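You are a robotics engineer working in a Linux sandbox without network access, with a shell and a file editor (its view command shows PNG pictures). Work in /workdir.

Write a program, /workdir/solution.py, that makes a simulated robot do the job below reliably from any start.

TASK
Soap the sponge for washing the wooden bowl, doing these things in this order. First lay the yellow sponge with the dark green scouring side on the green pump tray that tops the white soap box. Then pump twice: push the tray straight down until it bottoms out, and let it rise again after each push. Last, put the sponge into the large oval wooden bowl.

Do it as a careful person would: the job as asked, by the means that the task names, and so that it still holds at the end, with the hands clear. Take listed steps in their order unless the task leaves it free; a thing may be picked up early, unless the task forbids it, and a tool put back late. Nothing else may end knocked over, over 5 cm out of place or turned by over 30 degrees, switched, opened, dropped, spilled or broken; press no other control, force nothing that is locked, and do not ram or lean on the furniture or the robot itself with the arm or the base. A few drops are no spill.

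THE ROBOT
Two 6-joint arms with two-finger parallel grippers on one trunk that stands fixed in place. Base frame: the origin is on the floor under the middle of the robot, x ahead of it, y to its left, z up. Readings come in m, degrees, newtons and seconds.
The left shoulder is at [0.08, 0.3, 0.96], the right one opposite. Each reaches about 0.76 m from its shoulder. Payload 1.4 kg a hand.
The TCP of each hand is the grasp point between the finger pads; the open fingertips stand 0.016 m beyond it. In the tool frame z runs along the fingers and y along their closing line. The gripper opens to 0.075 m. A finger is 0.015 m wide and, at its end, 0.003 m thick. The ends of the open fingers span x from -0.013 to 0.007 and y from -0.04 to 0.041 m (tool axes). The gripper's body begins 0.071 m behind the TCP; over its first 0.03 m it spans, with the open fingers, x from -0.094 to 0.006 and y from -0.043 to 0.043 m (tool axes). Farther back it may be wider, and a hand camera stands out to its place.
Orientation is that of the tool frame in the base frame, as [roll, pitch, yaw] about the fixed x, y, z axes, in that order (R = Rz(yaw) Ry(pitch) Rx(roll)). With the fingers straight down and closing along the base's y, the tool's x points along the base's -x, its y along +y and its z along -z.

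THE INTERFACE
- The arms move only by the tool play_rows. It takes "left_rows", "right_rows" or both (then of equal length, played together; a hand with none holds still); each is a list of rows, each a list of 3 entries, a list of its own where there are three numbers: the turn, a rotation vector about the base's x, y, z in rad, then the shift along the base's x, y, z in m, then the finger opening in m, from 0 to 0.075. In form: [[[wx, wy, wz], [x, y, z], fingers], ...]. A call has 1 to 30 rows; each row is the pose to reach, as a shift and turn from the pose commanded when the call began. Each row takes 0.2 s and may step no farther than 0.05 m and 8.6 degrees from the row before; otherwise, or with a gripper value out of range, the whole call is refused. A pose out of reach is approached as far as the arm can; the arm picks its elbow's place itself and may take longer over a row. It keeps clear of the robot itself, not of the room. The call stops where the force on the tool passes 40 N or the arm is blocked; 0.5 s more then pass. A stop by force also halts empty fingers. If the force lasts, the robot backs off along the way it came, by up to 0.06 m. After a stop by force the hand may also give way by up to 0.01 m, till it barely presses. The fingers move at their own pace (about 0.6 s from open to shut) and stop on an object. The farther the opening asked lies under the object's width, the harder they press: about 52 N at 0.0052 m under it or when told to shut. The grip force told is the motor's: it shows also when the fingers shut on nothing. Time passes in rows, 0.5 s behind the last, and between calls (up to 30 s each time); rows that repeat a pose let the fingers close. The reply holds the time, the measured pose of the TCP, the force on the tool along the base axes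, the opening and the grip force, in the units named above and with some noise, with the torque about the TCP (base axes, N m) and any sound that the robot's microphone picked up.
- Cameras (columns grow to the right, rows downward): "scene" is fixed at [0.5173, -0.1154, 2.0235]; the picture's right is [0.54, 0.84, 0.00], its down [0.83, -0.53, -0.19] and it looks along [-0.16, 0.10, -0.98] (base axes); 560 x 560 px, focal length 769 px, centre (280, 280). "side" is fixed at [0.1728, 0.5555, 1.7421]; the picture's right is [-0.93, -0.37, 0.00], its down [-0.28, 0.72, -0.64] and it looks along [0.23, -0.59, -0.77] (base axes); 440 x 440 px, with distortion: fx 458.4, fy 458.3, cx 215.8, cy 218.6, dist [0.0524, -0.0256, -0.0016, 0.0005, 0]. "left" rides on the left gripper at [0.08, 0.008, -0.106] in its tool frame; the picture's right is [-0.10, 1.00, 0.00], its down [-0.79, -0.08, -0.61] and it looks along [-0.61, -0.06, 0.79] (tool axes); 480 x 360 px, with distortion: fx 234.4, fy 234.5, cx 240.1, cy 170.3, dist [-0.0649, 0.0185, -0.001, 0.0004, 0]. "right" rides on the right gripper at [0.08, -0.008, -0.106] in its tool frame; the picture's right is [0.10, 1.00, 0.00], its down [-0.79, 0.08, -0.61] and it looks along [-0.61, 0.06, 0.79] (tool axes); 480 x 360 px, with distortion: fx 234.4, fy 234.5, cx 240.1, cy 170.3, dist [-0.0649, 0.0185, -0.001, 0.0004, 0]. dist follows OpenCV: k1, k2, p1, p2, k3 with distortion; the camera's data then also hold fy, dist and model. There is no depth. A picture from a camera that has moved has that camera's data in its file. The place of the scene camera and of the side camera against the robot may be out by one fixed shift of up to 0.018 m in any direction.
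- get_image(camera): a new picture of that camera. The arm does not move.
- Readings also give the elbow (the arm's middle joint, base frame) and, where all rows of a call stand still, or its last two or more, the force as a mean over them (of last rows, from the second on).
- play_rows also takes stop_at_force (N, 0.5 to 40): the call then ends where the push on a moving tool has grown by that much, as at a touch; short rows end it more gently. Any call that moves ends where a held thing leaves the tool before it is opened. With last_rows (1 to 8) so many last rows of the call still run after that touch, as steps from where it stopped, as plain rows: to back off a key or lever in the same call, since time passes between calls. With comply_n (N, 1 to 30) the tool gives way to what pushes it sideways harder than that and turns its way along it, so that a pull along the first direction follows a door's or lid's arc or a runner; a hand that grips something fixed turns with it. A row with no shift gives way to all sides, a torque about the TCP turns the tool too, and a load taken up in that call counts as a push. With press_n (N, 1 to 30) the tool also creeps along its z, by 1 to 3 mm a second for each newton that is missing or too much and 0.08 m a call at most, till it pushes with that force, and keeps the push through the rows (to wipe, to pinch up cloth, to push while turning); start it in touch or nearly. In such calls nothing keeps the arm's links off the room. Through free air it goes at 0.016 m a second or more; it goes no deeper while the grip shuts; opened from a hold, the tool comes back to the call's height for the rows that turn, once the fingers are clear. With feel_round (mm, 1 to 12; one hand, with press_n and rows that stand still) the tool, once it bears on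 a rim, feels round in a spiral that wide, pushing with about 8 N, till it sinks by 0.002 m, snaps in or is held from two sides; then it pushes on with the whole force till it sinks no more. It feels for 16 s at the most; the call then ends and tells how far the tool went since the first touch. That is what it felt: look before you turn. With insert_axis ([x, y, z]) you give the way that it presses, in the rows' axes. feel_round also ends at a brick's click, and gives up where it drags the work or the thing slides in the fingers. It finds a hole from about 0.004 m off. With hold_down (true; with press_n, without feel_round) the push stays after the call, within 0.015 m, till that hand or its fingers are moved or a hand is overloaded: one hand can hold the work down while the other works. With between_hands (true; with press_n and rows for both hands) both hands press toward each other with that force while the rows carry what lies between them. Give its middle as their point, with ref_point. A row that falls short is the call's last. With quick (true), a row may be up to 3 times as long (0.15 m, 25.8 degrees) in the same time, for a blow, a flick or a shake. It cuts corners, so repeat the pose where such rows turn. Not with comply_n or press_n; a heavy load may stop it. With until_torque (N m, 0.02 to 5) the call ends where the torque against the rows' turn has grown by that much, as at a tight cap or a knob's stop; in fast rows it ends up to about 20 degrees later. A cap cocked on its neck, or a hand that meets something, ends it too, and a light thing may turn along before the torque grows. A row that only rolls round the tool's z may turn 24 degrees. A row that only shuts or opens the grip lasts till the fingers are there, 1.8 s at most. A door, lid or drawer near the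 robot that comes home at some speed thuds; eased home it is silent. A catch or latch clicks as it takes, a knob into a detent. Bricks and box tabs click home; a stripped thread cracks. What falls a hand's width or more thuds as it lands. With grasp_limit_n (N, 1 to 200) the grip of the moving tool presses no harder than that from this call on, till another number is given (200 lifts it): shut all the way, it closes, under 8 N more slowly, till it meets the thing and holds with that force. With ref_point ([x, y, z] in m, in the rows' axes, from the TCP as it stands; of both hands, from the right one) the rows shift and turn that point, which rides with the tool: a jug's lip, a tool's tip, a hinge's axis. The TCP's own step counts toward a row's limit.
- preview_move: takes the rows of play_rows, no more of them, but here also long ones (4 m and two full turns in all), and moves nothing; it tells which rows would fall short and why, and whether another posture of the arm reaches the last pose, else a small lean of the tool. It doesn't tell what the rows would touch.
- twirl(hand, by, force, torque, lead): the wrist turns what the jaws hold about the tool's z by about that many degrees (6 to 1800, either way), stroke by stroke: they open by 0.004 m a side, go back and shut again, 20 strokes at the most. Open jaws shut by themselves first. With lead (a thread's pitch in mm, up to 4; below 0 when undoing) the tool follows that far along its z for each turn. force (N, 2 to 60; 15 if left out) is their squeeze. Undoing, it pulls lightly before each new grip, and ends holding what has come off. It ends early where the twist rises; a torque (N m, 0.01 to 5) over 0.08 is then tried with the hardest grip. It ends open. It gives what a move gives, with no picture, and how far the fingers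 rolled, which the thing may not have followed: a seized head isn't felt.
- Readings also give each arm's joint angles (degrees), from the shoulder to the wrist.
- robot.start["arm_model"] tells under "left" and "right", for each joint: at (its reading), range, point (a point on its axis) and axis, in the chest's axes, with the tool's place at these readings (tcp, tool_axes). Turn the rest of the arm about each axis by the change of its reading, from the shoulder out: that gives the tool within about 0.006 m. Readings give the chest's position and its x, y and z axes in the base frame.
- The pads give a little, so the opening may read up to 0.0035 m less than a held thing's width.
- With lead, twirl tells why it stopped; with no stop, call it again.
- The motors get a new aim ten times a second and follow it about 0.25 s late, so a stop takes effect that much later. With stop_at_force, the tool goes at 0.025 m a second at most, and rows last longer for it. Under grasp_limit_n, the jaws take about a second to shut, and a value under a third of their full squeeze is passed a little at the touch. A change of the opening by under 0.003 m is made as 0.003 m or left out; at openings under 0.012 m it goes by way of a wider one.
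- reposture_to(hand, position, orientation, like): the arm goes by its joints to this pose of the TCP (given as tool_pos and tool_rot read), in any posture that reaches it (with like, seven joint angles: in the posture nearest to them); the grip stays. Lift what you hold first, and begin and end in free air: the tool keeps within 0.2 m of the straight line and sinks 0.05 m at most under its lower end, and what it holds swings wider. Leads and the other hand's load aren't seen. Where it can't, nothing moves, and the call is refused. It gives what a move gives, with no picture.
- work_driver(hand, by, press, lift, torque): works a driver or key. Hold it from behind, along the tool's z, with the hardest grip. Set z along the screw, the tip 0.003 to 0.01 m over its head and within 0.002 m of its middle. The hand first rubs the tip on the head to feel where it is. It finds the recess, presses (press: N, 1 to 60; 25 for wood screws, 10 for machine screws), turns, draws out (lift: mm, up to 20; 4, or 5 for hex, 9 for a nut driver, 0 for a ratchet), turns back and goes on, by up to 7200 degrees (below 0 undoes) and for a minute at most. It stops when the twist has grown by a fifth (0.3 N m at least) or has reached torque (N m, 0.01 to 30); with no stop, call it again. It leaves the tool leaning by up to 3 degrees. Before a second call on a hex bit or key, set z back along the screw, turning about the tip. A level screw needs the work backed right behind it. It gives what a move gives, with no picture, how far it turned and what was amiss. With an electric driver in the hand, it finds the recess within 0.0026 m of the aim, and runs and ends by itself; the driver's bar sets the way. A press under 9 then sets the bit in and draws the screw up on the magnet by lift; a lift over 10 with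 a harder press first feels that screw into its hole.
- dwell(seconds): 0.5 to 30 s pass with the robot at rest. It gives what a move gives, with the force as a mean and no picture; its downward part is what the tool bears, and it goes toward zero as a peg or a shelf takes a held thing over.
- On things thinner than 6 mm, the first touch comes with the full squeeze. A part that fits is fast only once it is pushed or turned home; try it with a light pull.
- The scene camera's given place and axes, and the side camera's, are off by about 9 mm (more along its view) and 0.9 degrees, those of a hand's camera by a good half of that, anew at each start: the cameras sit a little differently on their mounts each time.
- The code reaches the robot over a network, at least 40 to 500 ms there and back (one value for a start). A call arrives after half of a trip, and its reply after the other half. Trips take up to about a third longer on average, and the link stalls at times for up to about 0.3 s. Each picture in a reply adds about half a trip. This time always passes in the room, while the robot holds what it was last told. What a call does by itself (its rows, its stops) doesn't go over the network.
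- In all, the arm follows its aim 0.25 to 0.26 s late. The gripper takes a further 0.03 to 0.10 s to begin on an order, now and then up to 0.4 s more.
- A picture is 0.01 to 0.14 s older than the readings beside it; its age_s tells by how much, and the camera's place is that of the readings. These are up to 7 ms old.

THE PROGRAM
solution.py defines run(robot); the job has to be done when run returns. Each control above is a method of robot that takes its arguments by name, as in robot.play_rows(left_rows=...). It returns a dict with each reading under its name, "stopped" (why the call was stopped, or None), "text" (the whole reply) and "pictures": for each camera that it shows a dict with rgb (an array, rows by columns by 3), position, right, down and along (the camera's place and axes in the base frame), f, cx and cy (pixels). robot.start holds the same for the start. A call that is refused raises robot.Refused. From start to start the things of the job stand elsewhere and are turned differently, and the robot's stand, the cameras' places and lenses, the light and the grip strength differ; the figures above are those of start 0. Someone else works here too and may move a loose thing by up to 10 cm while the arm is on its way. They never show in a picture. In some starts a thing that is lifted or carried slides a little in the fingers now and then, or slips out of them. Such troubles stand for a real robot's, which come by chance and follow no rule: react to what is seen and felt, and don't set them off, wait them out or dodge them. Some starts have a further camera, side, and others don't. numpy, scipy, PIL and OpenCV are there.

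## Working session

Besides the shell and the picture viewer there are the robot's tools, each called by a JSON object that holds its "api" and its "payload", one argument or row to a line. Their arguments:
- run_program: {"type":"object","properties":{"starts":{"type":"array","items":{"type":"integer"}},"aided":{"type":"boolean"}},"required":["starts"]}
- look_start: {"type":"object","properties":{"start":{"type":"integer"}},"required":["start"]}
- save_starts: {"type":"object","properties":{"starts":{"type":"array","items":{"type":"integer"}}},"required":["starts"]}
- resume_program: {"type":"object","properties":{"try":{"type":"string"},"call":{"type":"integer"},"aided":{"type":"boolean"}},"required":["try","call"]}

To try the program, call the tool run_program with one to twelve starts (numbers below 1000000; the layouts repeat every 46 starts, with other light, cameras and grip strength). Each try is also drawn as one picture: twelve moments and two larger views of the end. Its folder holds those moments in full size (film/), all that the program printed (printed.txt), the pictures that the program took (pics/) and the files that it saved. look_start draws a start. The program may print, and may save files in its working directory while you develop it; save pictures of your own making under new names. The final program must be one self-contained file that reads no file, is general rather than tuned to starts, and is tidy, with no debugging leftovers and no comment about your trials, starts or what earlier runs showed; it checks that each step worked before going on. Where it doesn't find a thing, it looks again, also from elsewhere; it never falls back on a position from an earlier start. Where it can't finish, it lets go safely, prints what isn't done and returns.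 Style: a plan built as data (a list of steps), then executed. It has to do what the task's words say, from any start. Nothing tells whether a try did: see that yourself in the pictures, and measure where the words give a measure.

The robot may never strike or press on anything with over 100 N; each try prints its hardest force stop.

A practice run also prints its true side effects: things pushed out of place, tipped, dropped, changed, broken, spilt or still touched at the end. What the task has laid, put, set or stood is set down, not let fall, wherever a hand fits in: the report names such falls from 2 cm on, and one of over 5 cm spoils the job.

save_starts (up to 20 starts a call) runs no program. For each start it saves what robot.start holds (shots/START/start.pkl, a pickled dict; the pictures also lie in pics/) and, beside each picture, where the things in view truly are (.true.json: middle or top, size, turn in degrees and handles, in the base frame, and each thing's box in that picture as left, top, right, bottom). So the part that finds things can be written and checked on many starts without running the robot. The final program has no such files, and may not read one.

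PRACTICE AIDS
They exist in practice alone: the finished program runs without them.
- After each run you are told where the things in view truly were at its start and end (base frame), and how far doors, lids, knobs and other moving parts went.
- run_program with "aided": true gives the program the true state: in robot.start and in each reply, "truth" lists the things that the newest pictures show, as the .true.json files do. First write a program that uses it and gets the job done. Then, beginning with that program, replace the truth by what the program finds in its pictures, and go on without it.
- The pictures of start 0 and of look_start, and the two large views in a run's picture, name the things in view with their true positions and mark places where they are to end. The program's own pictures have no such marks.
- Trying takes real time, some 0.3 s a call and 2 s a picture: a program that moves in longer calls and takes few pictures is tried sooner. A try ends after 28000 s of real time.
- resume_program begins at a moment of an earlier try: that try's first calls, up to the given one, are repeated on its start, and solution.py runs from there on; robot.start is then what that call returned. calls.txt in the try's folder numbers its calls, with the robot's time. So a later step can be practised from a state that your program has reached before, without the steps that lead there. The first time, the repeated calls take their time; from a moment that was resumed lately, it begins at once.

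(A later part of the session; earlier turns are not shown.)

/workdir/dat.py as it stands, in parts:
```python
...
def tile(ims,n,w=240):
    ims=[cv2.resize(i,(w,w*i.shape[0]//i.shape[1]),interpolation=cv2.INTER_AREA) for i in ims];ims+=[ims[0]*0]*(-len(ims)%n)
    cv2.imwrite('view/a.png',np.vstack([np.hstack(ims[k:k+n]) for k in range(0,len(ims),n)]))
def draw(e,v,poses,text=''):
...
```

```bash
cd /workdir && cat > ends.py <<'E'
import sys,glob,cv2,numpy as np
ims=[]
for d in sorted(glob.glob(f'runs/{sys.argv[1]}_*')):
    im=cv2.imread(d+'/film.png')[600:1000]
    a=im[:,120:520];b=im[:,693:1227]
    t=np.hstack([cv2.resize(a,(240,240),interpolation=cv2.INTER_AREA)])
    f=cv2.imread(sorted(glob.glob(d+'/film/*.png'))[-1]);t=cv2.resize(f,(int(f.shape[1]*300/f.shape[0]),300),interpolation=cv2.INTER_AREA)
    cv2.putText(t,d[5:],(3,294),0,0.5,(255,0,255),1);ims.append(t)
rows=[np.hstack(ims[k:k+4]) for k in range(0,len(ims),4)];W=max(r.shape[1] for r in rows)
cv2.imwrite('view/a.png',np.vstack([np.pad(r,((0,0),(0,W-r.shape[1]),(0,0))) for r in rows]))
E
python ends.py 037; grep -h "tray peaks" runs/03[456]*/printed.txt | tr '\n' ' '
```

```text
tray peaks [8.0, 2.6, 8.0, 2.9] tray peaks [8.0, 8.0] tray peaks [8.0, 8.0, 2.2] tray peaks [8.0, 8.0, 1.7] tray peaks [8.0, 8.0] tray peaks [8.0, 8.0, 1.7] tray peaks [8.0, 8.0, 2.2] tray peaks [8.0, 8.0, 2.2, 2.3] tray peaks [8.0, 8.0] tray peaks [8.0, 8.0, 2.5] tray peaks [8.0, 8.0, 7.7] tray peaks [8.0, 8.0, 2.2] tray peaks [8.0, 8.0, 2.8] tray peaks [8.0, 8.0] tray peaks [8.0, 8.0] tray peaks [8.0, 8.0, 2.5] tray peaks [8.0, 8.0, 2.6] tray peaks [8.0, 8.0] tray peaks [8.0, 8.0, 2.0] tray peaks [8.0, 8.0, 2.9] tray peaks [8.0, 8.0] tray peaks [8.0, 8.0, 2.6] tray peaks [8.0, 8.0] tray peaks [8.0, 8.0] tray peaks [8.0, 8.0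] tray peaks [8.0, 8.0, 3.9] tray peaks [8.0, 8.0, 2.9] tray peaks [8.0, 8.0, 3.1] tray peaks [8.0, 8.0, 2.5] tray peaks [8.0, 8.0] tray peaks [8.0, 8.0, 2.8] tray peaks [8.0, 8.0, 2.2] tray peaks [8.0, 8.0, 1.6] tray peaks [8.0, 8.0] tray peaks [8.0, 8.0, 2.5] tray peaks [8.0, 8.0] 
```

View /workdir/view/a.png

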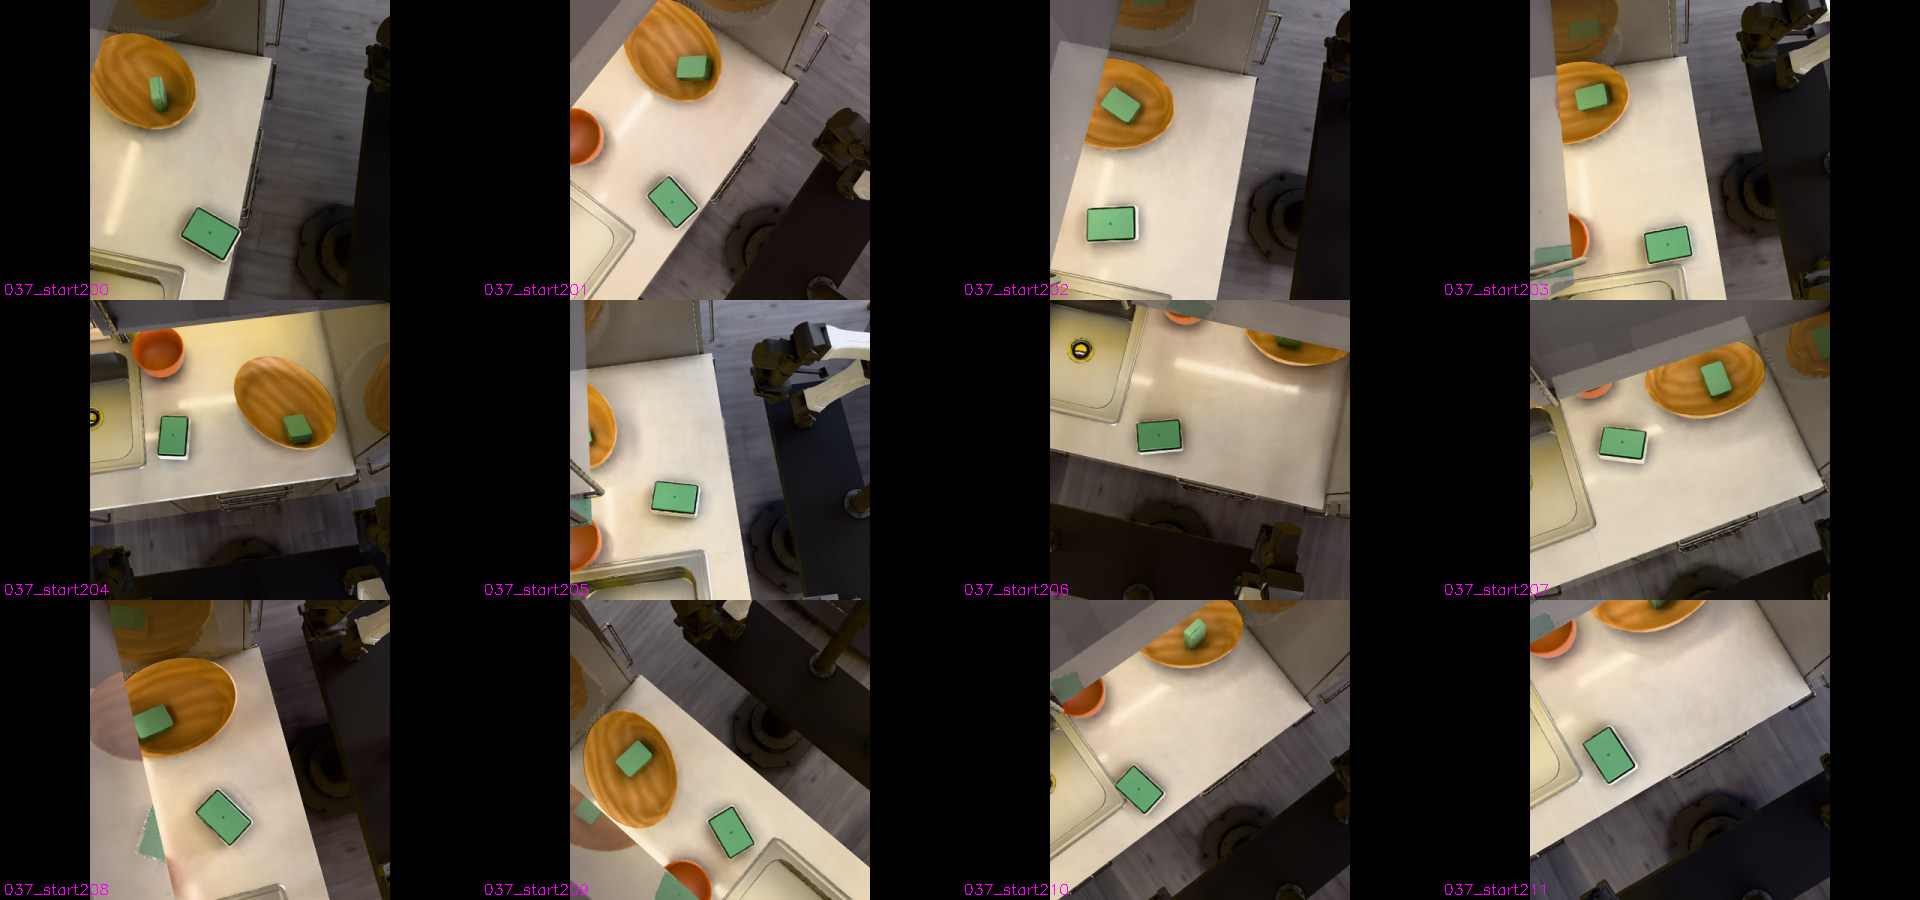

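{"api": "run_program", "payload": {
  "starts": [212,213,214,215,216,217,218,219,220,221,222,223],
  "aided": false
}}

```text
start 212: the program ran to its end; ended at 262 s after 139 calls; force stops 0; side effects: none; picture: runs/038_start212/film.png
truly, at the start (base frame, m): sponge middle [0.534, -0.044, 0.926]; washing-up soap caddy middle [0.502, 0.104, 0.932], turned -112.0 degrees; soap caddy tray middle [0.502, 0.103, 0.955], slid to -0.0 (shut 0.0, open 0.008); wooden dough bowl middle [0.676, -0.283, 0.962], turned -18.0 degrees; linen top drawer middle [0.553, -0.156, 0.755], slid to 0.0 (shut 0.0, open 0.43)
truly, at the end (base frame, m): sponge middle [0.621, -0.272, 0.946]; washing-up soap caddy middle [0.502, 0.103, 0.932], turned -112.0 degrees; soap caddy tray middle [0.502, 0.103, 0.955], slid to -0.0 (shut 0.0, open 0.008); wooden dough bowl middle [0.676, -0.283, 0.962], turned -18.0 degrees
truly, parts that move: soap caddy tray slides from 0 (shut) to 8 (open) mm: -0 at the start, -0 to 8 on the way, -0 at the end; linen top drawer slides from 0 (shut) to 430 (open) mm: 0 at the start, 0 to 0 on the way, 0 at the end; splashback socket switch turns from -7 (shut) to 7 (open) degrees: -7 at the start, -7 to -7 on the way, -7 at the end; kitchen tap lever turns from 0 (shut) to 48 (open) degrees: -0 at the start, -0 to -0 on the way, -0 at the end; second splashback socket switch turns from -7 (shut) to 7 (open) degrees: 7 at the start, 7 to 7 on the way, 7 at the end
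Done: the sponge is soaped and lies in the bowl.

start 213: the program ran to its end; ended at 324 s after 168 calls; force stops 0; side effects: none; picture: runs/038_start213/film.png
truly, at the start (base frame, m): sponge middle [0.468, 0.0, 0.926]; washing-up soap caddy middle [0.513, 0.161, 0.93], turned -60.0 degrees; soap caddy tray middle [0.513, 0.161, 0.954], slid to -0.0 (shut 0.0, open 0.008); wooden dough bowl middle [0.772, -0.174, 0.962], turned 146.0 degrees; linen top drawer middle [0.553, -0.056, 0.755], slid to 0.0 (shut 0.0, open 0.43)
truly, at the end (base frame, m): sponge middle [0.735, -0.16, 0.969]; washing-up soap caddy middle [0.513, 0.161, 0.93], turned -60.0 degrees; soap caddy tray middle [0.513, 0.161, 0.954], slid to -0.0 (shut 0.0, open 0.008); wooden dough bowl middle [0.772, -0.174, 0.962], turned 146.0 degrees
truly, parts that move: soap caddy tray slides from 0 (shut) to 8 (open) mm: -0 at the start, -0 to 8 on the way, -0 at the end; linen top drawer slides from 0 (shut) to 430 (open) mm: 0 at the start, 0 to 0 on the way, 0 at the end; linen middle drawer slides from 0 (shut) to 430 (open) mm: 0 at the start, 0 to 0 on the way, 0 at the end; kitchen tap lever turns from 0 (shut) to 48 (open) degrees: -0 at the start, -0 to -0 on the way, -0 at the end; second splashback socket switch turns from -7 (shut) to 7 (open) degrees: 7 at the start, 7 to 7 on the way, 7 at the end; splashback socket switch turns from -7 (shut) to 7 (open) degrees: -7 at the start, -7 to -7 on the way, -7 at the end
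Done: the sponge is soaped and lies in the bowl.

start 214: the program ran to its end; ended at 205 s after 111 calls; force stops 0; side effects: none; picture: runs/038_start214/film.png
truly, at the start (base frame, m): sponge middle [0.434, -0.06, 0.926]; washing-up soap caddy middle [0.513, 0.082, 0.93], turned 65.0 degrees; soap caddy tray middle [0.513, 0.082, 0.954], slid to -0.0 (shut 0.0, open 0.008); wooden dough bowl middle [0.7, -0.209, 0.962], turned 87.0 degrees; linen top drawer middle [0.603, -0.156, 0.755], slid to 0.0 (shut 0.0, open 0.43); sink cupboard right door middle [0.409, 0.301, 0.512], turned to 0.0 degrees (shut 0.0, open 105.0)
truly, at the end (base frame, m): sponge middle [0.671, -0.22, 0.946]; washing-up soap caddy middle [0.513, 0.082, 0.93], turned 65.0 degrees; soap caddy tray middle [0.513, 0.082, 0.954], slid to -0.0 (shut 0.0, open 0.008); wooden dough bowl middle [0.7, -0.209, 0.962], turned 87.0 degrees
truly, parts that move: soap caddy tray slides from 0 (shut) to 8 (open) mm: -0 at the start, -0 to 8 on the way, -0 at the end; linen top drawer slides from 0 (shut) to 430 (open) mm: 0 at the start, 0 to 0 on the way, 0 at the end; sink cupboard right door turns from 0 (shut) to 105 (open) degrees: 0 at the start, 0 to 0 on the way, 0 at the end; second splashback socket switch turns from -7 (shut) to 7 (open) degrees: 7 at the start, 7 to 7 on the way, 7 at the end; splashback socket switch turns from -7 (shut) to 7 (open) degrees: -7 at the start, -7 to -7 on the way, -7 at the end
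Done: the sponge is soaped and lies in the bowl.

start 215: the program ran to its end; ended at 297 s after 169 calls; force stops 0; side effects: none; picture: runs/038_start215/film.png
truly, at the start (base frame, m): sponge middle [0.462, 0.058, 0.926]; washing-up soap caddy middle [0.648, 0.138, 0.93], turned -83.0 degrees; soap caddy tray middle [0.648, 0.138, 0.954], slid to -0.0 (shut 0.0, open 0.008); wooden dough bowl middle [0.79, -0.165, 0.962], turned 25.0 degrees; linen top drawer middle [0.603, -0.006, 0.755], slid to 0.0 (shut 0.0, open 0.43); sink cupboard right door middle [0.409, 0.451, 0.512], turned to 0.0 degrees (shut 0.0, open 105.0)
truly, at the end (base frame, m): sponge middle [0.744, -0.184, 0.969]; washing-up soap caddy middle [0.648, 0.138, 0.93], turned -83.0 degrees; soap caddy tray middle [0.648, 0.138, 0.954], slid to -0.0 (shut 0.0, open 0.008); wooden dough bowl middle [0.79, -0.165, 0.962], turned 25.0 degrees
truly, parts that move: soap caddy tray slides from 0 (shut) to 8 (open) mm: -0 at the start, -0 to 8 on the way, -0 at the end; linen top drawer slides from 0 (shut) to 430 (open) mm: 0 at the start, 0 to 0 on the way, 0 at the end; sink cupboard right door turns from 0 (shut) to 105 (open) degrees: 0 at the start, 0 to 0 on the way, 0 at the end; kitchen tap lever turns from 0 (shut) to 48 (open) degrees: -0 at the start, -0 to -0 on the way, -0 at the end; splashback socket switch turns from -7 (shut) to 7 (open) degrees: -7 at the start, -7 to -7 on the way, -7 at the end; second splashback socket switch turns from -7 (shut) to 7 (open) degrees: 7 at the start, 7 to 7 on the way, 7 at the end
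Done: the sponge is soaped and lies in the bowl.

start 216: the program ran to its end; ended at 257 s after 135 calls; force stops 0; side effects: none; picture: runs/038_start216/film.png
truly, at the start (base frame, m): sponge middle [0.464, 0.012, 0.926]; washing-up soap caddy middle [0.508, 0.165, 0.932], turned 115.0 degrees; soap caddy tray middle [0.508, 0.164, 0.956], slid to -0.0 (shut 0.0, open 0.008); wooden dough bowl middle [0.768, -0.197, 0.962], turned 28.0 degrees; linen top drawer middle [0.553, -0.106, 0.755], slid to 0.0 (shut 0.0, open 0.43)
truly, at the end (base frame, m): sponge middle [0.722, -0.221, 0.969]; washing-up soap caddy middle [0.508, 0.165, 0.932], turned 114.0 degrees; soap caddy tray middle [0.508, 0.164, 0.956], slid to -0.0 (shut 0.0, open 0.008); wooden dough bowl middle [0.768, -0.197, 0.962], turned 28.0 degrees
truly, parts that move: soap caddy tray slides from 0 (shut) to 8 (open) mm: -0 at the start, -0 to 8 on the way, -0 at the end; linen top drawer slides from 0 (shut) to 430 (open) mm: 0 at the start, 0 to 0 on the way, 0 at the end; linen middle drawer slides from 0 (shut) to 430 (open) mm: 0 at the start, 0 to 0 on the way, 0 at the end; kitchen tap lever turns from 0 (shut) to 48 (open) degrees: -0 at the start, -0 to -0 on the way, -0 at the end; second splashback socket switch turns from -7 (shut) to 7 (open) degrees: 7 at the start, 7 to 7 on the way, 7 at the end; splashback socket switch turns from -7 (shut) to 7 (open) degrees: -7 at the start, -7 to -7 on the way, -7 at the end
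Done: the sponge is soaped and lies in the bowl.

start 217: the program ran to its end; ended at 300 s after 129 calls; force stops 0; side effects: none; picture: runs/038_start217/film.png
truly, at the start (base frame, m): sponge middle [0.397, 0.102, 0.926]; washing-up soap caddy middle [0.536, 0.146, 0.93], turned -92.0 degrees; soap caddy tray middle [0.536, 0.146, 0.954], slid to -0.0 (shut 0.0, open 0.008); wooden dough bowl middle [0.758, -0.186, 0.962], turned -61.0 degrees; linen top drawer middle [0.553, -0.056, 0.755], slid to 0.0 (shut 0.0, open 0.43)
truly, at the end (base frame, m): sponge middle [0.716, -0.167, 0.947]; washing-up soap caddy middle [0.536, 0.146, 0.93], turned -91.0 degrees; soap caddy tray middle [0.536, 0.146, 0.954], slid to -0.0 (shut 0.0, open 0.008); wooden dough bowl middle [0.758, -0.186, 0.962], turned -61.0 degrees
truly, parts that move: soap caddy tray slides from 0 (shut) to 8 (open) mm: -0 at the start, -0 to 8 on the way, -0 at the end; linen top drawer slides from 0 (shut) to 430 (open) mm: 0 at the start, 0 to 0 on the way, 0 at the end; splashback socket switch turns from -7 (shut) to 7 (open) degrees: -7 at the start, -7 to -7 on the way, -7 at the end; kitchen tap lever turns from 0 (shut) to 48 (open) degrees: -0 at the start, -0 to -0 on the way, -0 at the end; second splashback socket switch turns from -7 (shut) to 7 (open) degrees: 7 at the start, 7 to 7 on the way, 7 at the end
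Done: the sponge is soaped and lies in the bowl.

start 218: the program ran to its end; ended at 232 s after 132 calls; force stops 0; side effects: none; picture: runs/038_start218/film.png
truly, at the start (base frame, m): sponge middle [0.37, -0.115, 0.926]; washing-up soap caddy middle [0.511, 0.079, 0.93], turned -116.0 degrees; soap caddy tray middle [0.511, 0.079, 0.954], slid to -0.0 (shut 0.0, open 0.008); wooden dough bowl middle [0.754, -0.207, 0.962], turned 5.0 degrees; linen top drawer middle [0.553, -0.156, 0.755], slid to 0.0 (shut 0.0, open 0.43); sink cupboard right door middle [0.359, 0.301, 0.512], turned to 0.0 degrees (shut 0.0, open 105.0); terracotta bowl middle [0.858, 0.06, 0.953], turned -90.0 degrees
truly, at the end (base frame, m): sponge middle [0.683, -0.219, 0.95]; washing-up soap caddy middle [0.434, 0.067, 0.93], turned -120.0 degrees; soap caddy tray middle [0.434, 0.067, 0.954], slid to -0.0 (shut 0.0, open 0.008); wooden dough bowl middle [0.753, -0.208, 0.962], turned 4.0 degrees
truly, parts that move: soap caddy tray slides from 0 (shut) to 8 (open) mm: -0 at the start, -0 to 8 on the way, -0 at the end; linen top drawer slides from 0 (shut) to 430 (open) mm: 0 at the start, 0 to 0 on the way, 0 at the end; sink cupboard right door turns from 0 (shut) to 105 (open) degrees: 0 at the start, 0 to 0 on the way, 0 at the end; kitchen tap lever turns from 0 (shut) to 48 (open) degrees: -0 at the start, -0 to -0 on the way, -0 at the end; splashback socket switch turns from -7 (shut) to 7 (open) degrees: -7 at the start, -7 to -7 on the way, -7 at the end; second splashback socket switch turns from -7 (shut) to 7 (open) degrees: 7 at the start, 7 to 7 on the way, 7 at the end
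Done: the sponge is soaped and lies in the bowl.

start 219: the program ran to its end; ended at 238 s after 123 calls; force stops 0; side effects: none; picture: runs/038_start219/film.png
truly, at the start (base frame, m): sponge middle [0.435, -0.066, 0.926]; washing-up soap caddy middle [0.545, -0.033, 0.93], turned -93.0 degrees; soap caddy tray middle [0.545, -0.033, 0.954], slid to -0.0 (shut 0.0, open 0.008); wooden dough bowl middle [0.742, -0.262, 0.962], turned -179.0 degrees; linen top drawer middle [0.603, -0.156, 0.755], slid to 0.0 (shut 0.0, open 0.43); sink cupboard right door middle [0.409, 0.301, 0.512], turned to 0.0 degrees (shut 0.0, open 105.0)
truly, at the end (base frame, m): sponge middle [0.685, -0.239, 0.953]; washing-up soap caddy middle [0.545, -0.033, 0.93], turned -93.0 degrees; soap caddy tray middle [0.545, -0.033, 0.954], slid to -0.0 (shut 0.0, open 0.008); wooden dough bowl middle [0.741, -0.261, 0.962], turned -178.0 degrees
truly, parts that move: soap caddy tray slides from 0 (shut) to 8 (open) mm: -0 at the start, -0 to 8 on the way, -0 at the end; linen top drawer slides from 0 (shut) to 430 (open) mm: 0 at the start, 0 to 0 on the way, 0 at the end; sink cupboard right door turns from 0 (shut) to 105 (open) degrees: 0 at the start, 0 to 0 on the way, 0 at the end; second splashback socket switch turns from -7 (shut) to 7 (open) degrees: 7 at the start, 7 to 7 on the way, 7 at the end; splashback socket switch turns from -7 (shut) to 7 (open) degrees: -7 at the start, -7 to -7 on the way, -7 at the end
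Done: the sponge is soaped and lies in the bowl.

start 220: the program ran to its end; ended at 200 s after 118 calls; force stops 0; side effects: sponge was let fall 2 cm into its place; picture: runs/038_start220/film.png
truly, at the start (base frame, m): sponge middle [0.536, 0.146, 0.926]; washing-up soap caddy middle [0.654, 0.199, 0.93], turned 94.0 degrees; soap caddy tray middle [0.654, 0.199, 0.954], slid to -0.0 (shut 0.0, open 0.008); wooden dough bowl middle [0.687, -0.08, 0.962], turned 163.0 degrees; sink cupboard right door middle [0.509, 0.451, 0.512], turned to 0.0 degrees (shut 0.0, open 105.0)
truly, at the end (base frame, m): sponge middle [0.622, -0.053, 0.948]; washing-up soap caddy middle [0.654, 0.199, 0.93], turned 94.0 degrees; soap caddy tray middle [0.654, 0.199, 0.954], slid to -0.0 (shut 0.0, open 0.008); wooden dough bowl middle [0.686, -0.08, 0.962], turned 163.0 degrees
truly, parts that move: soap caddy tray slides from 0 (shut) to 8 (open) mm: -0 at the start, -0 to 8 on the way, -0 at the end; sink cupboard right door turns from 0 (shut) to 105 (open) degrees: 0 at the start, 0 to 0 on the way, 0 at the end; linen top drawer slides from 0 (shut) to 430 (open) mm: 0 at the start, 0 to 0 on the way, 0 at the end; kitchen tap lever turns from 0 (shut) to 48 (open) degrees: -0 at the start, -0 to -0 on the way, -0 at the end
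Done: the sponge is soaped and lies in the bowl.

start 221: the program ran to its end; ended at 242 s after 133 calls; force stops 0; side effects: none; picture: runs/038_start221/film.png
truly, at the start (base frame, m): sponge middle [0.363, 0.15, 0.926]; washing-up soap caddy middle [0.525, 0.213, 0.93], turned -156.0 degrees; soap caddy tray middle [0.525, 0.213, 0.954], slid to -0.0 (shut 0.0, open 0.008); wooden dough bowl middle [0.701, -0.078, 0.962], turned -126.0 degrees; fridge door middle [0.369, -0.567, 1.456], turned to 0.0 degrees (shut 0.0, open 105.0)
truly, at the end (base frame, m): sponge middle [0.674, -0.099, 0.969]; washing-up soap caddy middle [0.525, 0.213, 0.93], turned -156.0 degrees; soap caddy tray middle [0.525, 0.213, 0.954], slid to -0.0 (shut 0.0, open 0.008); wooden dough bowl middle [0.701, -0.078, 0.962], turned -126.0 degrees
truly, parts that move: soap caddy tray slides from 0 (shut) to 8 (open) mm: -0 at the start, -0 to 8 on the way, -0 at the end; fridge door turns from 0 (shut) to 105 (open) degrees: 0 at the start, 0 to 0 on the way, 0 at the end; linen top drawer slides from 0 (shut) to 430 (open) mm: 0 at the start, 0 to 0 on the way, 0 at the end; splashback socket switch turns from -7 (shut) to 7 (open) degrees: -7 at the start, -7 to -7 on the way, -7 at the end; second splashback socket switch turns from -7 (shut) to 7 (open) degrees: 7 at the start, 7 to 7 on the way, 7 at the end; kitchen tap lever turns from 0 (shut) to 48 (open) degrees: -0 at the start, -0 to -0 on the way, -0 at the end
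Done: the sponge is soaped and lies in the bowl.

start 222: the program ran to its end; ended at 317 s after 176 calls; force stops 0; side effects: none; picture: runs/038_start222/film.png
truly, at the start (base frame, m): sponge middle [0.492, 0.057, 0.926]; washing-up soap caddy middle [0.662, 0.173, 0.93], turned 28.0 degrees; soap caddy tray middle [0.662, 0.173, 0.954], slid to -0.0 (shut 0.0, open 0.008); wooden dough bowl middle [0.745, -0.105, 0.962], turned -100.0 degrees; linen top drawer middle [0.603, -0.006, 0.755], slid to 0.0 (shut 0.0, open 0.43); sink cupboard right door middle [0.409, 0.451, 0.512], turned to 0.0 degrees (shut 0.0, open 105.0)
truly, at the end (base frame, m): sponge middle [0.719, -0.131, 0.969]; washing-up soap caddy middle [0.662, 0.173, 0.93], turned 28.0 degrees; soap caddy tray middle [0.662, 0.173, 0.954], slid to -0.0 (shut 0.0, open 0.008); wooden dough bowl middle [0.745, -0.105, 0.962], turned -100.0 degrees
truly, parts that move: soap caddy tray slides from 0 (shut) to 8 (open) mm: -0 at the start, -0 to 8 on the way, -0 at the end; linen top drawer slides from 0 (shut) to 430 (open) mm: 0 at the start, 0 to 0 on the way, 0 at the end; sink cupboard right door turns from 0 (shut) to 105 (open) degrees: 0 at the start, 0 to 0 on the way, 0 at the end; linen middle drawer slides from 0 (shut) to 430 (open) mm: 0 at the start, 0 to 0 on the way, 0 at the end; kitchen tap lever turns from 0 (shut) to 48 (open) degrees: -0 at the start, -0 to -0 on the way, -0 at the end; splashback socket switch turns from -7 (shut) to 7 (open) degrees: -7 at the start, -7 to -7 on the way, -7 at the end; second splashback socket switch turns from -7 (shut) to 7 (open) degrees: 7 at the start, 7 to 7 on the way, 7 at the end
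Done: the sponge is soaped and lies in the bowl.

start 223: the program ran to its end; ended at 246 s after 143 calls; force stops 0; side effects: none; picture: runs/038_start223/film.png
truly, at the start (base frame, m): sponge middle [0.449, -0.02, 0.926]; washing-up soap caddy middle [0.514, 0.155, 0.932], turned -47.0 degrees; soap caddy tray middle [0.514, 0.154, 0.955], slid to -0.0 (shut 0.0, open 0.008); wooden dough bowl middle [0.593, -0.25, 0.962], turned -4.0 degrees; linen top drawer middle [0.603, -0.106, 0.755], slid to 0.0 (shut 0.0, open 0.43); sink cupboard right door middle [0.409, 0.351, 0.512], turned to 0.0 degrees (shut 0.0, open 105.0)
truly, at the end (base frame, m): sponge middle [0.643, -0.268, 0.946]; washing-up soap caddy middle [0.5, 0.064, 0.93], turned -47.0 degrees; soap caddy tray middle [0.5, 0.064, 0.954], slid to -0.0 (shut 0.0, open 0.008); wooden dough bowl middle [0.593, -0.25, 0.962], turned -4.0 degrees
truly, parts that move: soap caddy tray slides from 0 (shut) to 8 (open) mm: -0 at the start, -0 to 8 on the way, -0 at the end; linen top drawer slides from 0 (shut) to 430 (open) mm: 0 at the start, 0 to 0 on the way, 0 at the end; sink cupboard right door turns from 0 (shut) to 105 (open) degrees: 0 at the start, 0 to 0 on the way, 0 at the end; linen middle drawer slides from 0 (shut) to 430 (open) mm: 0 at the start, 0 to 0 on the way, 0 at the end; kitchen tap lever turns from 0 (shut) to 48 (open) degrees: -0 at the start, -0 to -0 on the way, -0 at the end
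Done: the sponge is soaped and lies in the bowl.
```

```bash
cd /workdir && sed -i 's/t=cv2.resize(f,(int(f.shape\[1\]\*300\/f.shape\[0\]),300),interpolation=cv2.INTER_AREA)/w=f.shape[1];h=f.shape[0];f=f[:,(w-h)\/\/2:(w+h)\/\/2];t=cv2.resize(f,(260,260),interpolation=cv2.INTER_AREA)/; s/(3,294)/(3,254)/' ends.py && python ends.py 038
```

```text
(no output)
```

View /workdir/view/a.png

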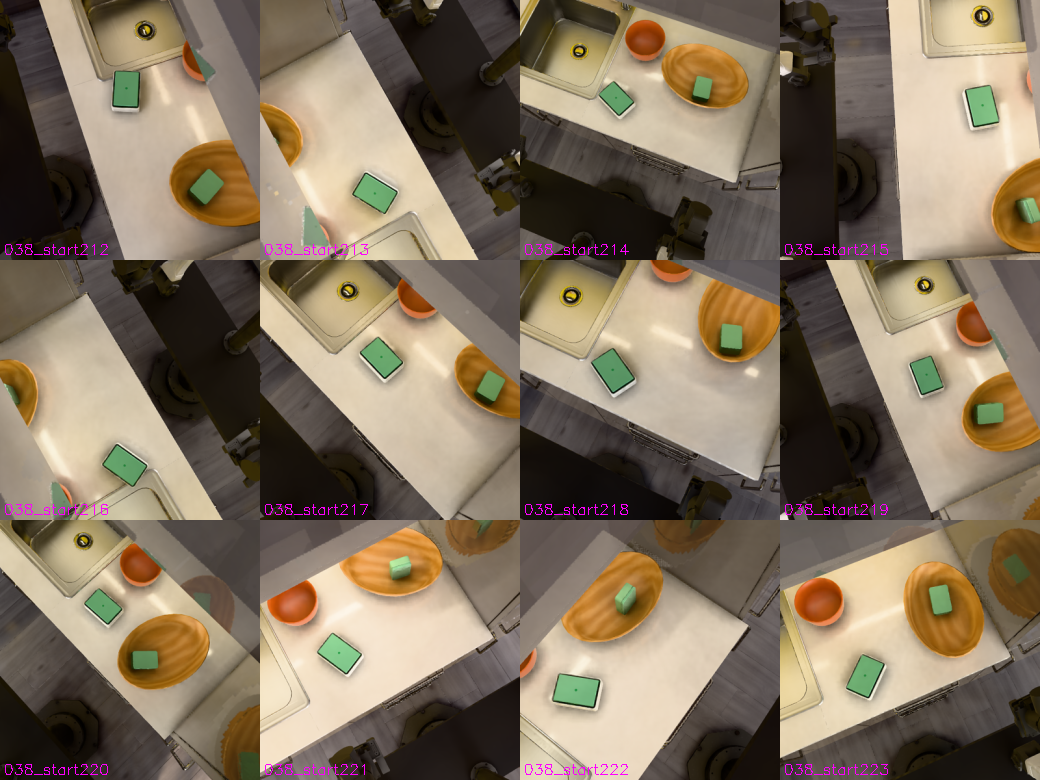

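{"api": "run_program", "payload": {
  "starts": [224,225,226,227,228,229,230,231,232,233,234,235],
  "aided": false
}}

```text
start 224: the program ran to its end; ended at 378 s after 140 calls; force stops 0; side effects: none; picture: runs/039_start224/film.png
truly, at the start (base frame, m): sponge middle [0.396, 0.12, 0.926]; washing-up soap caddy middle [0.565, 0.134, 0.93], turned 165.0 degrees; soap caddy tray middle [0.565, 0.134, 0.954], slid to -0.0 (shut 0.0, open 0.008); wooden dough bowl middle [0.793, -0.171, 0.962], turned 77.0 degrees; linen top drawer middle [0.553, -0.056, 0.755], slid to 0.0 (shut 0.0, open 0.43)
truly, at the end (base frame, m): sponge middle [0.567, 0.135, 0.973]; washing-up soap caddy middle [0.565, 0.134, 0.93], turned 165.0 degrees; soap caddy tray middle [0.565, 0.134, 0.954], slid to -0.0 (shut 0.0, open 0.008); wooden dough bowl middle [0.793, -0.171, 0.962], turned 77.0 degrees
truly, parts that move: soap caddy tray slides from 0 (shut) to 8 (open) mm: -0 at the start, -0 to 8 on the way, -0 at the end; linen top drawer slides from 0 (shut) to 430 (open) mm: 0 at the start, 0 to 0 on the way, 0 at the end; kitchen tap lever turns from 0 (shut) to 48 (open) degrees: -0 at the start, -0 to -0 on the way, -0 at the end; splashback socket switch turns from -7 (shut) to 7 (open) degrees: -7 at the start, -7 to -7 on the way, -7 at the end; second splashback socket switch turns from -7 (shut) to 7 (open) degrees: 7 at the start, 7 to 7 on the way, 7 at the end
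lay the sponge on the tray: the left arm was stopped: stopped in row 15 (left hand): the held thing left the tool; the commanded pose is now the measured one
put the sponge into the bowl: the sponge is not to be seen where it was
put the sponge into the bowl: the sponge is not to be seen where it was
put the sponge into the bowl: the sponge is not to be seen where it was
put the sponge into the bowl: the sponge is not to be seen where it was
put the sponge into the bowl: the sponge is not to be seen where it was
put the sponge into the bowl: the sponge is not to be seen where it was
put the sponge into the bowl: the sponge is not to be seen where it was
put the sponge into the bowl: the sponge is not to be seen where it was
Not done: put the sponge into the bowl; take the hands clear

start 225: the program ran to its end; ended at 315 s after 149 calls; force stops 0; side effects: none; picture: runs/039_start225/film.png
truly, at the start (base frame, m): sponge middle [0.489, -0.026, 0.926]; washing-up soap caddy middle [0.468, 0.165, 0.93], turned 151.0 degrees; soap caddy tray middle [0.468, 0.165, 0.954], slid to -0.0 (shut 0.0, open 0.008); wooden dough bowl middle [0.789, -0.145, 0.962], turned 165.0 degrees; linen top drawer middle [0.603, -0.106, 0.755], slid to 0.0 (shut 0.0, open 0.43); sink cupboard right door middle [0.409, 0.351, 0.512], turned to 0.0 degrees (shut 0.0, open 105.0)
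truly, at the end (base frame, m): sponge middle [0.723, -0.135, 0.969]; washing-up soap caddy middle [0.468, 0.165, 0.93], turned 151.0 degrees; soap caddy tray middle [0.468, 0.165, 0.954], slid to -0.0 (shut 0.0, open 0.008); wooden dough bowl middle [0.789, -0.145, 0.962], turned 165.0 degrees
truly, parts that move: soap caddy tray slides from 0 (shut) to 8 (open) mm: -0 at the start, -0 to 8 on the way, -0 at the end; linen top drawer slides from 0 (shut) to 430 (open) mm: 0 at the start, 0 to 0 on the way, 0 at the end; sink cupboard right door turns from 0 (shut) to 105 (open) degrees: 0 at the start, 0 to 0 on the way, 0 at the end; linen middle drawer slides from 0 (shut) to 430 (open) mm: 0 at the start, 0 to 0 on the way, 0 at the end; second splashback socket switch turns from -7 (shut) to 7 (open) degrees: 7 at the start, 7 to 7 on the way, 7 at the end; splashback socket switch turns from -7 (shut) to 7 (open) degrees: -7 at the start, -7 to -7 on the way, -7 at the end; kitchen tap lever turns from 0 (shut) to 48 (open) degrees: -0 at the start, -0 to -0 on the way, -0 at the end
Done: the sponge is soaped and lies in the bowl.

start 226: the program ran to its end; ended at 243 s after 105 calls; force stops 0; side effects: none; picture: runs/039_start226/film.png
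truly, at the start (base frame, m): sponge middle [0.398, -0.109, 0.926]; washing-up soap caddy middle [0.51, 0.087, 0.93], turned -178.0 degrees; soap caddy tray middle [0.51, 0.087, 0.954], slid to -0.0 (shut 0.0, open 0.008); wooden dough bowl middle [0.709, -0.185, 0.962], turned 167.0 degrees; linen top drawer middle [0.553, -0.156, 0.755], slid to 0.0 (shut 0.0, open 0.43)
truly, at the end (base frame, m): sponge middle [0.651, -0.18, 0.946]; washing-up soap caddy middle [0.51, 0.087, 0.93], turned -178.0 degrees; soap caddy tray middle [0.51, 0.087, 0.954], slid to -0.0 (shut 0.0, open 0.008); wooden dough bowl middle [0.709, -0.185, 0.962], turned 167.0 degrees
truly, parts that move: soap caddy tray slides from 0 (shut) to 8 (open) mm: -0 at the start, -0 to 8 on the way, -0 at the end; linen top drawer slides from 0 (shut) to 430 (open) mm: 0 at the start, 0 to 0 on the way, 0 at the end; linen middle drawer slides from 0 (shut) to 430 (open) mm: 0 at the start, 0 to 0 on the way, 0 at the end; kitchen tap lever turns from 0 (shut) to 48 (open) degrees: -0 at the start, -0 to -0 on the way, -0 at the end; second splashback socket switch turns from -7 (shut) to 7 (open) degrees: 7 at the start, 7 to 7 on the way, 7 at the end; splashback socket switch turns from -7 (shut) to 7 (open) degrees: -7 at the start, -7 to -7 on the way, -7 at the end
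Done: the sponge is soaped and lies in the bowl.

start 227: the program ran to its end; ended at 208 s after 119 calls; force stops 0; side effects: none; picture: runs/039_start227/film.png
truly, at the start (base frame, m): sponge middle [0.451, -0.048, 0.926]; washing-up soap caddy middle [0.528, 0.143, 0.93], turned -138.0 degrees; soap caddy tray middle [0.528, 0.143, 0.954], slid to -0.0 (shut 0.0, open 0.008); wooden dough bowl middle [0.567, -0.275, 0.962], turned 165.0 degrees
truly, at the end (base frame, m): sponge middle [0.511, -0.264, 0.945]; washing-up soap caddy middle [0.528, 0.142, 0.93], turned -138.0 degrees; soap caddy tray middle [0.528, 0.142, 0.954], slid to -0.0 (shut 0.0, open 0.008); wooden dough bowl middle [0.567, -0.275, 0.962], turned 165.0 degrees
truly, parts that move: soap caddy tray slides from 0 (shut) to 8 (open) mm: -0 at the start, -0 to 8 on the way, -0 at the end; linen top drawer slides from 0 (shut) to 430 (open) mm: 0 at the start, 0 to 0 on the way, 0 at the end; linen middle drawer slides from 0 (shut) to 430 (open) mm: 0 at the start, 0 to 0 on the way, 0 at the end; kitchen tap lever turns from 0 (shut) to 48 (open) degrees: -0 at the start, -0 to -0 on the way, -0 at the end
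Done: the sponge is soaped and lies in the bowl.

start 228: the program ran to its end; ended at 207 s after 102 calls; force stops 0; side effects: none; picture: runs/039_start228/film.png
truly, at the start (base frame, m): sponge middle [0.4, -0.074, 0.926]; washing-up soap caddy middle [0.475, 0.052, 0.93], turned -172.0 degrees; soap caddy tray middle [0.475, 0.052, 0.954], slid to -0.0 (shut 0.0, open 0.008); wooden dough bowl middle [0.786, -0.313, 0.962], turned -154.0 degrees; linen top drawer middle [0.553, -0.156, 0.755], slid to 0.0 (shut 0.0, open 0.43); sink cupboard right door middle [0.359, 0.301, 0.512], turned to 0.0 degrees (shut 0.0, open 105.0); terracotta bowl middle [0.866, 0.06, 0.953], turned -90.0 degrees
truly, at the end (base frame, m): sponge middle [0.729, -0.331, 0.969]; washing-up soap caddy middle [0.475, 0.052, 0.93], turned -172.0 degrees; soap caddy tray middle [0.475, 0.052, 0.954], slid to -0.0 (shut 0.0, open 0.008); wooden dough bowl middle [0.786, -0.313, 0.962], turned -154.0 degrees
truly, parts that move: soap caddy tray slides from 0 (shut) to 8 (open) mm: -0 at the start, -0 to 8 on the way, -0 at the end; linen top drawer slides from 0 (shut) to 430 (open) mm: 0 at the start, 0 to 0 on the way, 0 at the end; sink cupboard right door turns from 0 (shut) to 105 (open) degrees: 0 at the start, 0 to 0 on the way, 0 at the end; kitchen tap lever turns from 0 (shut) to 48 (open) degrees: -0 at the start, -0 to -0 on the way, -0 at the end; second splashback socket switch turns from -7 (shut) to 7 (open) degrees: 7 at the start, 7 to 7 on the way, 7 at the end; splashback socket switch turns from -7 (shut) to 7 (open) degrees: -7 at the start, -7 to -7 on the way, -7 at the end
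Done: the sponge is soaped and lies in the bowl.

start 229: the program ran to its end; ended at 273 s after 159 calls; force stops 0; side effects: none; picture: runs/039_start229/film.png
truly, at the start (base frame, m): sponge middle [0.44, 0.007, 0.926]; washing-up soap caddy middle [0.588, 0.029, 0.93], turned -91.0 degrees; soap caddy tray middle [0.588, 0.029, 0.954], slid to -0.0 (shut 0.0, open 0.008); wooden dough bowl middle [0.746, -0.283, 0.962], turned -89.0 degrees; linen top drawer middle [0.603, -0.206, 0.755], slid to 0.0 (shut 0.0, open 0.43); sink cupboard right door middle [0.409, 0.251, 0.512], turned to 0.0 degrees (shut 0.0, open 105.0)
truly, at the end (base frame, m): sponge middle [0.724, -0.278, 0.969]; washing-up soap caddy middle [0.588, 0.029, 0.93], turned -91.0 degrees; soap caddy tray middle [0.588, 0.029, 0.954], slid to -0.0 (shut 0.0, open 0.008); wooden dough bowl middle [0.746, -0.283, 0.962], turned -89.0 degrees
truly, parts that move: soap caddy tray slides from 0 (shut) to 8 (open) mm: -0 at the start, -0 to 8 on the way, -0 at the end; linen top drawer slides from 0 (shut) to 430 (open) mm: 0 at the start, 0 to 0 on the way, 0 at the end; sink cupboard right door turns from 0 (shut) to 105 (open) degrees: 0 at the start, 0 to 0 on the way, 0 at the end; kitchen tap lever turns from 0 (shut) to 48 (open) degrees: -0 at the start, -0 to -0 on the way, -0 at the end; splashback socket switch turns from -7 (shut) to 7 (open) degrees: -7 at the start, -7 to -7 on the way, -7 at the end; second splashback socket switch turns from -7 (shut) to 7 (open) degrees: 7 at the start, 7 to 7 on the way, 7 at the end
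Done: the sponge is soaped and lies in the bowl.

start 230: the program ran to its end; ended at 230 s after 116 calls; force stops 0; side effects: none; picture: runs/039_start230/film.png
truly, at the start (base frame, m): sponge middle [0.41, -0.054, 0.926]; washing-up soap caddy middle [0.418, 0.106, 0.93], turned -104.0 degrees; soap caddy tray middle [0.418, 0.106, 0.954], slid to -0.0 (shut 0.0, open 0.008); wooden dough bowl middle [0.746, -0.178, 0.962], turned -3.0 degrees; linen top drawer middle [0.603, -0.106, 0.755], slid to 0.0 (shut 0.0, open 0.43); sink cupboard right door middle [0.409, 0.351, 0.512], turned to 0.0 degrees (shut 0.0, open 105.0)
truly, at the end (base frame, m): sponge middle [0.691, -0.15, 0.954]; washing-up soap caddy middle [0.418, 0.106, 0.93], turned -104.0 degrees; soap caddy tray middle [0.418, 0.106, 0.954], slid to -0.0 (shut 0.0, open 0.008); wooden dough bowl middle [0.743, -0.178, 0.962], turned -2.0 degrees
truly, parts that move: soap caddy tray slides from 0 (shut) to 8 (open) mm: -0 at the start, -0 to 8 on the way, -0 at the end; linen top drawer slides from 0 (shut) to 430 (open) mm: 0 at the start, 0 to 0 on the way, 0 at the end; sink cupboard right door turns from 0 (shut) to 105 (open) degrees: 0 at the start, 0 to 0 on the way, 0 at the end; second splashback socket switch turns from -7 (shut) to 7 (open) degrees: 7 at the start, 7 to 7 on the way, 7 at the end; splashback socket switch turns from -7 (shut) to 7 (open) degrees: -7 at the start, -7 to -7 on the way, -7 at the end
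Done: the sponge is soaped and lies in the bowl.

start 231: the program ran to its end; ended at 254 s after 137 calls; force stops 0; side effects: none; picture: runs/039_start231/film.png
truly, at the start (base frame, m): sponge middle [0.461, -0.047, 0.926]; washing-up soap caddy middle [0.544, 0.152, 0.93], turned -24.0 degrees; soap caddy tray middle [0.544, 0.152, 0.954], slid to -0.0 (shut 0.0, open 0.008); wooden dough bowl middle [0.753, -0.177, 0.962], turned 167.0 degrees; linen top drawer middle [0.603, -0.106, 0.755], slid to 0.0 (shut 0.0, open 0.43); sink cupboard right door middle [0.409, 0.351, 0.512], turned to 0.0 degrees (shut 0.0, open 105.0)
truly, at the end (base frame, m): sponge middle [0.693, -0.156, 0.969]; washing-up soap caddy middle [0.544, 0.152, 0.93], turned -24.0 degrees; soap caddy tray middle [0.544, 0.152, 0.954], slid to -0.0 (shut 0.0, open 0.008); wooden dough bowl middle [0.753, -0.177, 0.962], turned 167.0 degrees
truly, parts that move: soap caddy tray slides from 0 (shut) to 8 (open) mm: -0 at the start, -0 to 8 on the way, -0 at the end; linen top drawer slides from 0 (shut) to 430 (open) mm: 0 at the start, 0 to 0 on the way, 0 at the end; sink cupboard right door turns from 0 (shut) to 105 (open) degrees: 0 at the start, 0 to 0 on the way, 0 at the end; linen middle drawer slides from 0 (shut) to 430 (open) mm: 0 at the start, 0 to 0 on the way, 0 at the end; kitchen tap lever turns from 0 (shut) to 48 (open) degrees: -0 at the start, -0 to -0 on the way, -0 at the end; second splashback socket switch turns from -7 (shut) to 7 (open) degrees: 7 at the start, 7 to 7 on the way, 7 at the end; splashback socket switch turns from -7 (shut) to 7 (open) degrees: -7 at the start, -7 to -7 on the way, -7 at the end
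Done: the sponge is soaped and lies in the bowl.

start 232: the program ran to its end; ended at 260 s after 152 calls; force stops 0; side effects: none; picture: runs/039_start232/film.png
truly, at the start (base frame, m): sponge middle [0.618, 0.129, 0.926]; washing-up soap caddy middle [0.448, 0.197, 0.93], turned 37.0 degrees; soap caddy tray middle [0.448, 0.197, 0.954], slid to -0.0 (shut 0.0, open 0.008); wooden dough bowl middle [0.772, -0.201, 0.962], turned 173.0 degrees; sink cupboard right door middle [0.409, 0.401, 0.512], turned to 0.0 degrees (shut 0.0, open 105.0); linen top drawer middle [0.603, -0.056, 0.755], slid to 0.0 (shut 0.0, open 0.43)
truly, at the end (base frame, m): sponge middle [0.71, -0.189, 0.969]; washing-up soap caddy middle [0.448, 0.197, 0.93], turned 37.0 degrees; soap caddy tray middle [0.448, 0.197, 0.954], slid to -0.0 (shut 0.0, open 0.008); wooden dough bowl middle [0.772, -0.201, 0.962], turned 173.0 degrees
truly, parts that move: soap caddy tray slides from 0 (shut) to 8 (open) mm: -0 at the start, -0 to 8 on the way, -0 at the end; sink cupboard right door turns from 0 (shut) to 105 (open) degrees: 0 at the start, 0 to 0 on the way, 0 at the end; linen top drawer slides from 0 (shut) to 430 (open) mm: 0 at the start, 0 to 0 on the way, 0 at the end; kitchen tap lever turns from 0 (shut) to 48 (open) degrees: -0 at the start, -0 to -0 on the way, -0 at the end; linen middle drawer slides from 0 (shut) to 430 (open) mm: 0 at the start, 0 to 0 on the way, 0 at the end; second splashback socket switch turns from -7 (shut) to 7 (open) degrees: 7 at the start, 7 to 7 on the way, 7 at the end; splashback socket switch turns from -7 (shut) to 7 (open) degrees: -7 at the start, -7 to -7 on the way, -7 at the end
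Done: the sponge is soaped and lies in the bowl.

start 233: the program ran to its end; ended at 236 s after 131 calls; force stops 0; side effects: none; picture: runs/039_start233/film.png
truly, at the start (base frame, m): sponge middle [0.574, -0.012, 0.926]; washing-up soap caddy middle [0.534, 0.143, 0.93], turned -161.0 degrees; soap caddy tray middle [0.534, 0.143, 0.954], slid to -0.0 (shut 0.0, open 0.008); wooden dough bowl middle [0.645, -0.238, 0.962], turned -7.0 degrees; linen top drawer middle [0.603, -0.106, 0.755], slid to 0.0 (shut 0.0, open 0.43); sink cupboard right door middle [0.409, 0.351, 0.512], turned to 0.0 degrees (shut 0.0, open 105.0)
truly, at the end (base frame, m): sponge middle [0.587, -0.234, 0.945]; washing-up soap caddy middle [0.534, 0.143, 0.93], turned -161.0 degrees; soap caddy tray middle [0.534, 0.143, 0.954], slid to -0.0 (shut 0.0, open 0.008); wooden dough bowl middle [0.645, -0.238, 0.962], turned -7.0 degrees
truly, parts that move: soap caddy tray slides from 0 (shut) to 8 (open) mm: -0 at the start, -0 to 8 on the way, -0 at the end; linen top drawer slides from 0 (shut) to 430 (open) mm: 0 at the start, 0 to 0 on the way, 0 at the end; sink cupboard right door turns from 0 (shut) to 105 (open) degrees: 0 at the start, 0 to 0 on the way, 0 at the end; splashback socket switch turns from -7 (shut) to 7 (open) degrees: -7 at the start, -7 to -7 on the way, -7 at the end; linen middle drawer slides from 0 (shut) to 430 (open) mm: 0 at the start, 0 to 0 on the way, 0 at the end; kitchen tap lever turns from 0 (shut) to 48 (open) degrees: -0 at the start, -0 to -0 on the way, -0 at the end
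Done: the sponge is soaped and lies in the bowl.

start 234: the program ran to its end; ended at 199 s after 108 calls; force stops 0; side effects: none; picture: runs/039_start234/film.png
truly, at the start (base frame, m): sponge middle [0.437, -0.071, 0.926]; washing-up soap caddy middle [0.476, 0.116, 0.932], turned 30.0 degrees; soap caddy tray middle [0.476, 0.115, 0.956], slid to -0.0 (shut 0.0, open 0.008); wooden dough bowl middle [0.672, -0.157, 0.962], turned 87.0 degrees; linen top drawer middle [0.553, -0.156, 0.755], slid to 0.0 (shut 0.0, open 0.43)
truly, at the end (base frame, m): sponge middle [0.633, -0.185, 0.951]; washing-up soap caddy middle [0.476, 0.115, 0.932], turned 30.0 degrees; soap caddy tray middle [0.476, 0.115, 0.956], slid to -0.0 (shut 0.0, open 0.008); wooden dough bowl middle [0.672, -0.157, 0.962], turned 87.0 degrees
truly, parts that move: soap caddy tray slides from 0 (shut) to 8 (open) mm: -0 at the start, -0 to 8 on the way, -0 at the end; linen top drawer slides from 0 (shut) to 430 (open) mm: 0 at the start, 0 to 0 on the way, 0 at the end; linen middle drawer slides from 0 (shut) to 430 (open) mm: 0 at the start, 0 to 0 on the way, 0 at the end; kitchen tap lever turns from 0 (shut) to 48 (open) degrees: -0 at the start, -0 to -0 on the way, -0 at the end; splashback socket switch turns from -7 (shut) to 7 (open) degrees: -7 at the start, -7 to -7 on the way, -7 at the end; second splashback socket switch turns from -7 (shut) to 7 (open) degrees: 7 at the start, 7 to 7 on the way, 7 at the end
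Done: the sponge is soaped and lies in the bowl.

start 235: the program ran to its end; ended at 240 s after 126 calls; force stops 0; side effects: none; picture: runs/039_start235/film.png
truly, at the start (base frame, m): sponge middle [0.419, 0.062, 0.926]; washing-up soap caddy middle [0.458, 0.204, 0.93], turned 154.0 degrees; soap caddy tray middle [0.458, 0.204, 0.954], slid to -0.0 (shut 0.0, open 0.008); wooden dough bowl middle [0.767, -0.188, 0.962], turned 110.0 degrees; linen top drawer middle [0.553, -0.056, 0.755], slid to 0.0 (shut 0.0, open 0.43)
truly, at the end (base frame, m): sponge middle [0.742, -0.175, 0.97]; washing-up soap caddy middle [0.458, 0.204, 0.93], turned 154.0 degrees; soap caddy tray middle [0.458, 0.204, 0.954], slid to -0.0 (shut 0.0, open 0.008); wooden dough bowl middle [0.767, -0.188, 0.962], turned 110.0 degrees
truly, parts that move: soap caddy tray slides from 0 (shut) to 8 (open) mm: -0 at the start, -0 to 8 on the way, -0 at the end; linen top drawer slides from 0 (shut) to 430 (open) mm: 0 at the start, 0 to 0 on the way, 0 at the end; second splashback socket switch turns from -7 (shut) to 7 (open) degrees: 7 at the start, 7 to 7 on the way, 7 at the end; splashback socket switch turns from -7 (shut) to 7 (open) degrees: -7 at the start, -7 to -7 on the way, -7 at the end
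Done: the sponge is soaped and lies in the bowl.
```

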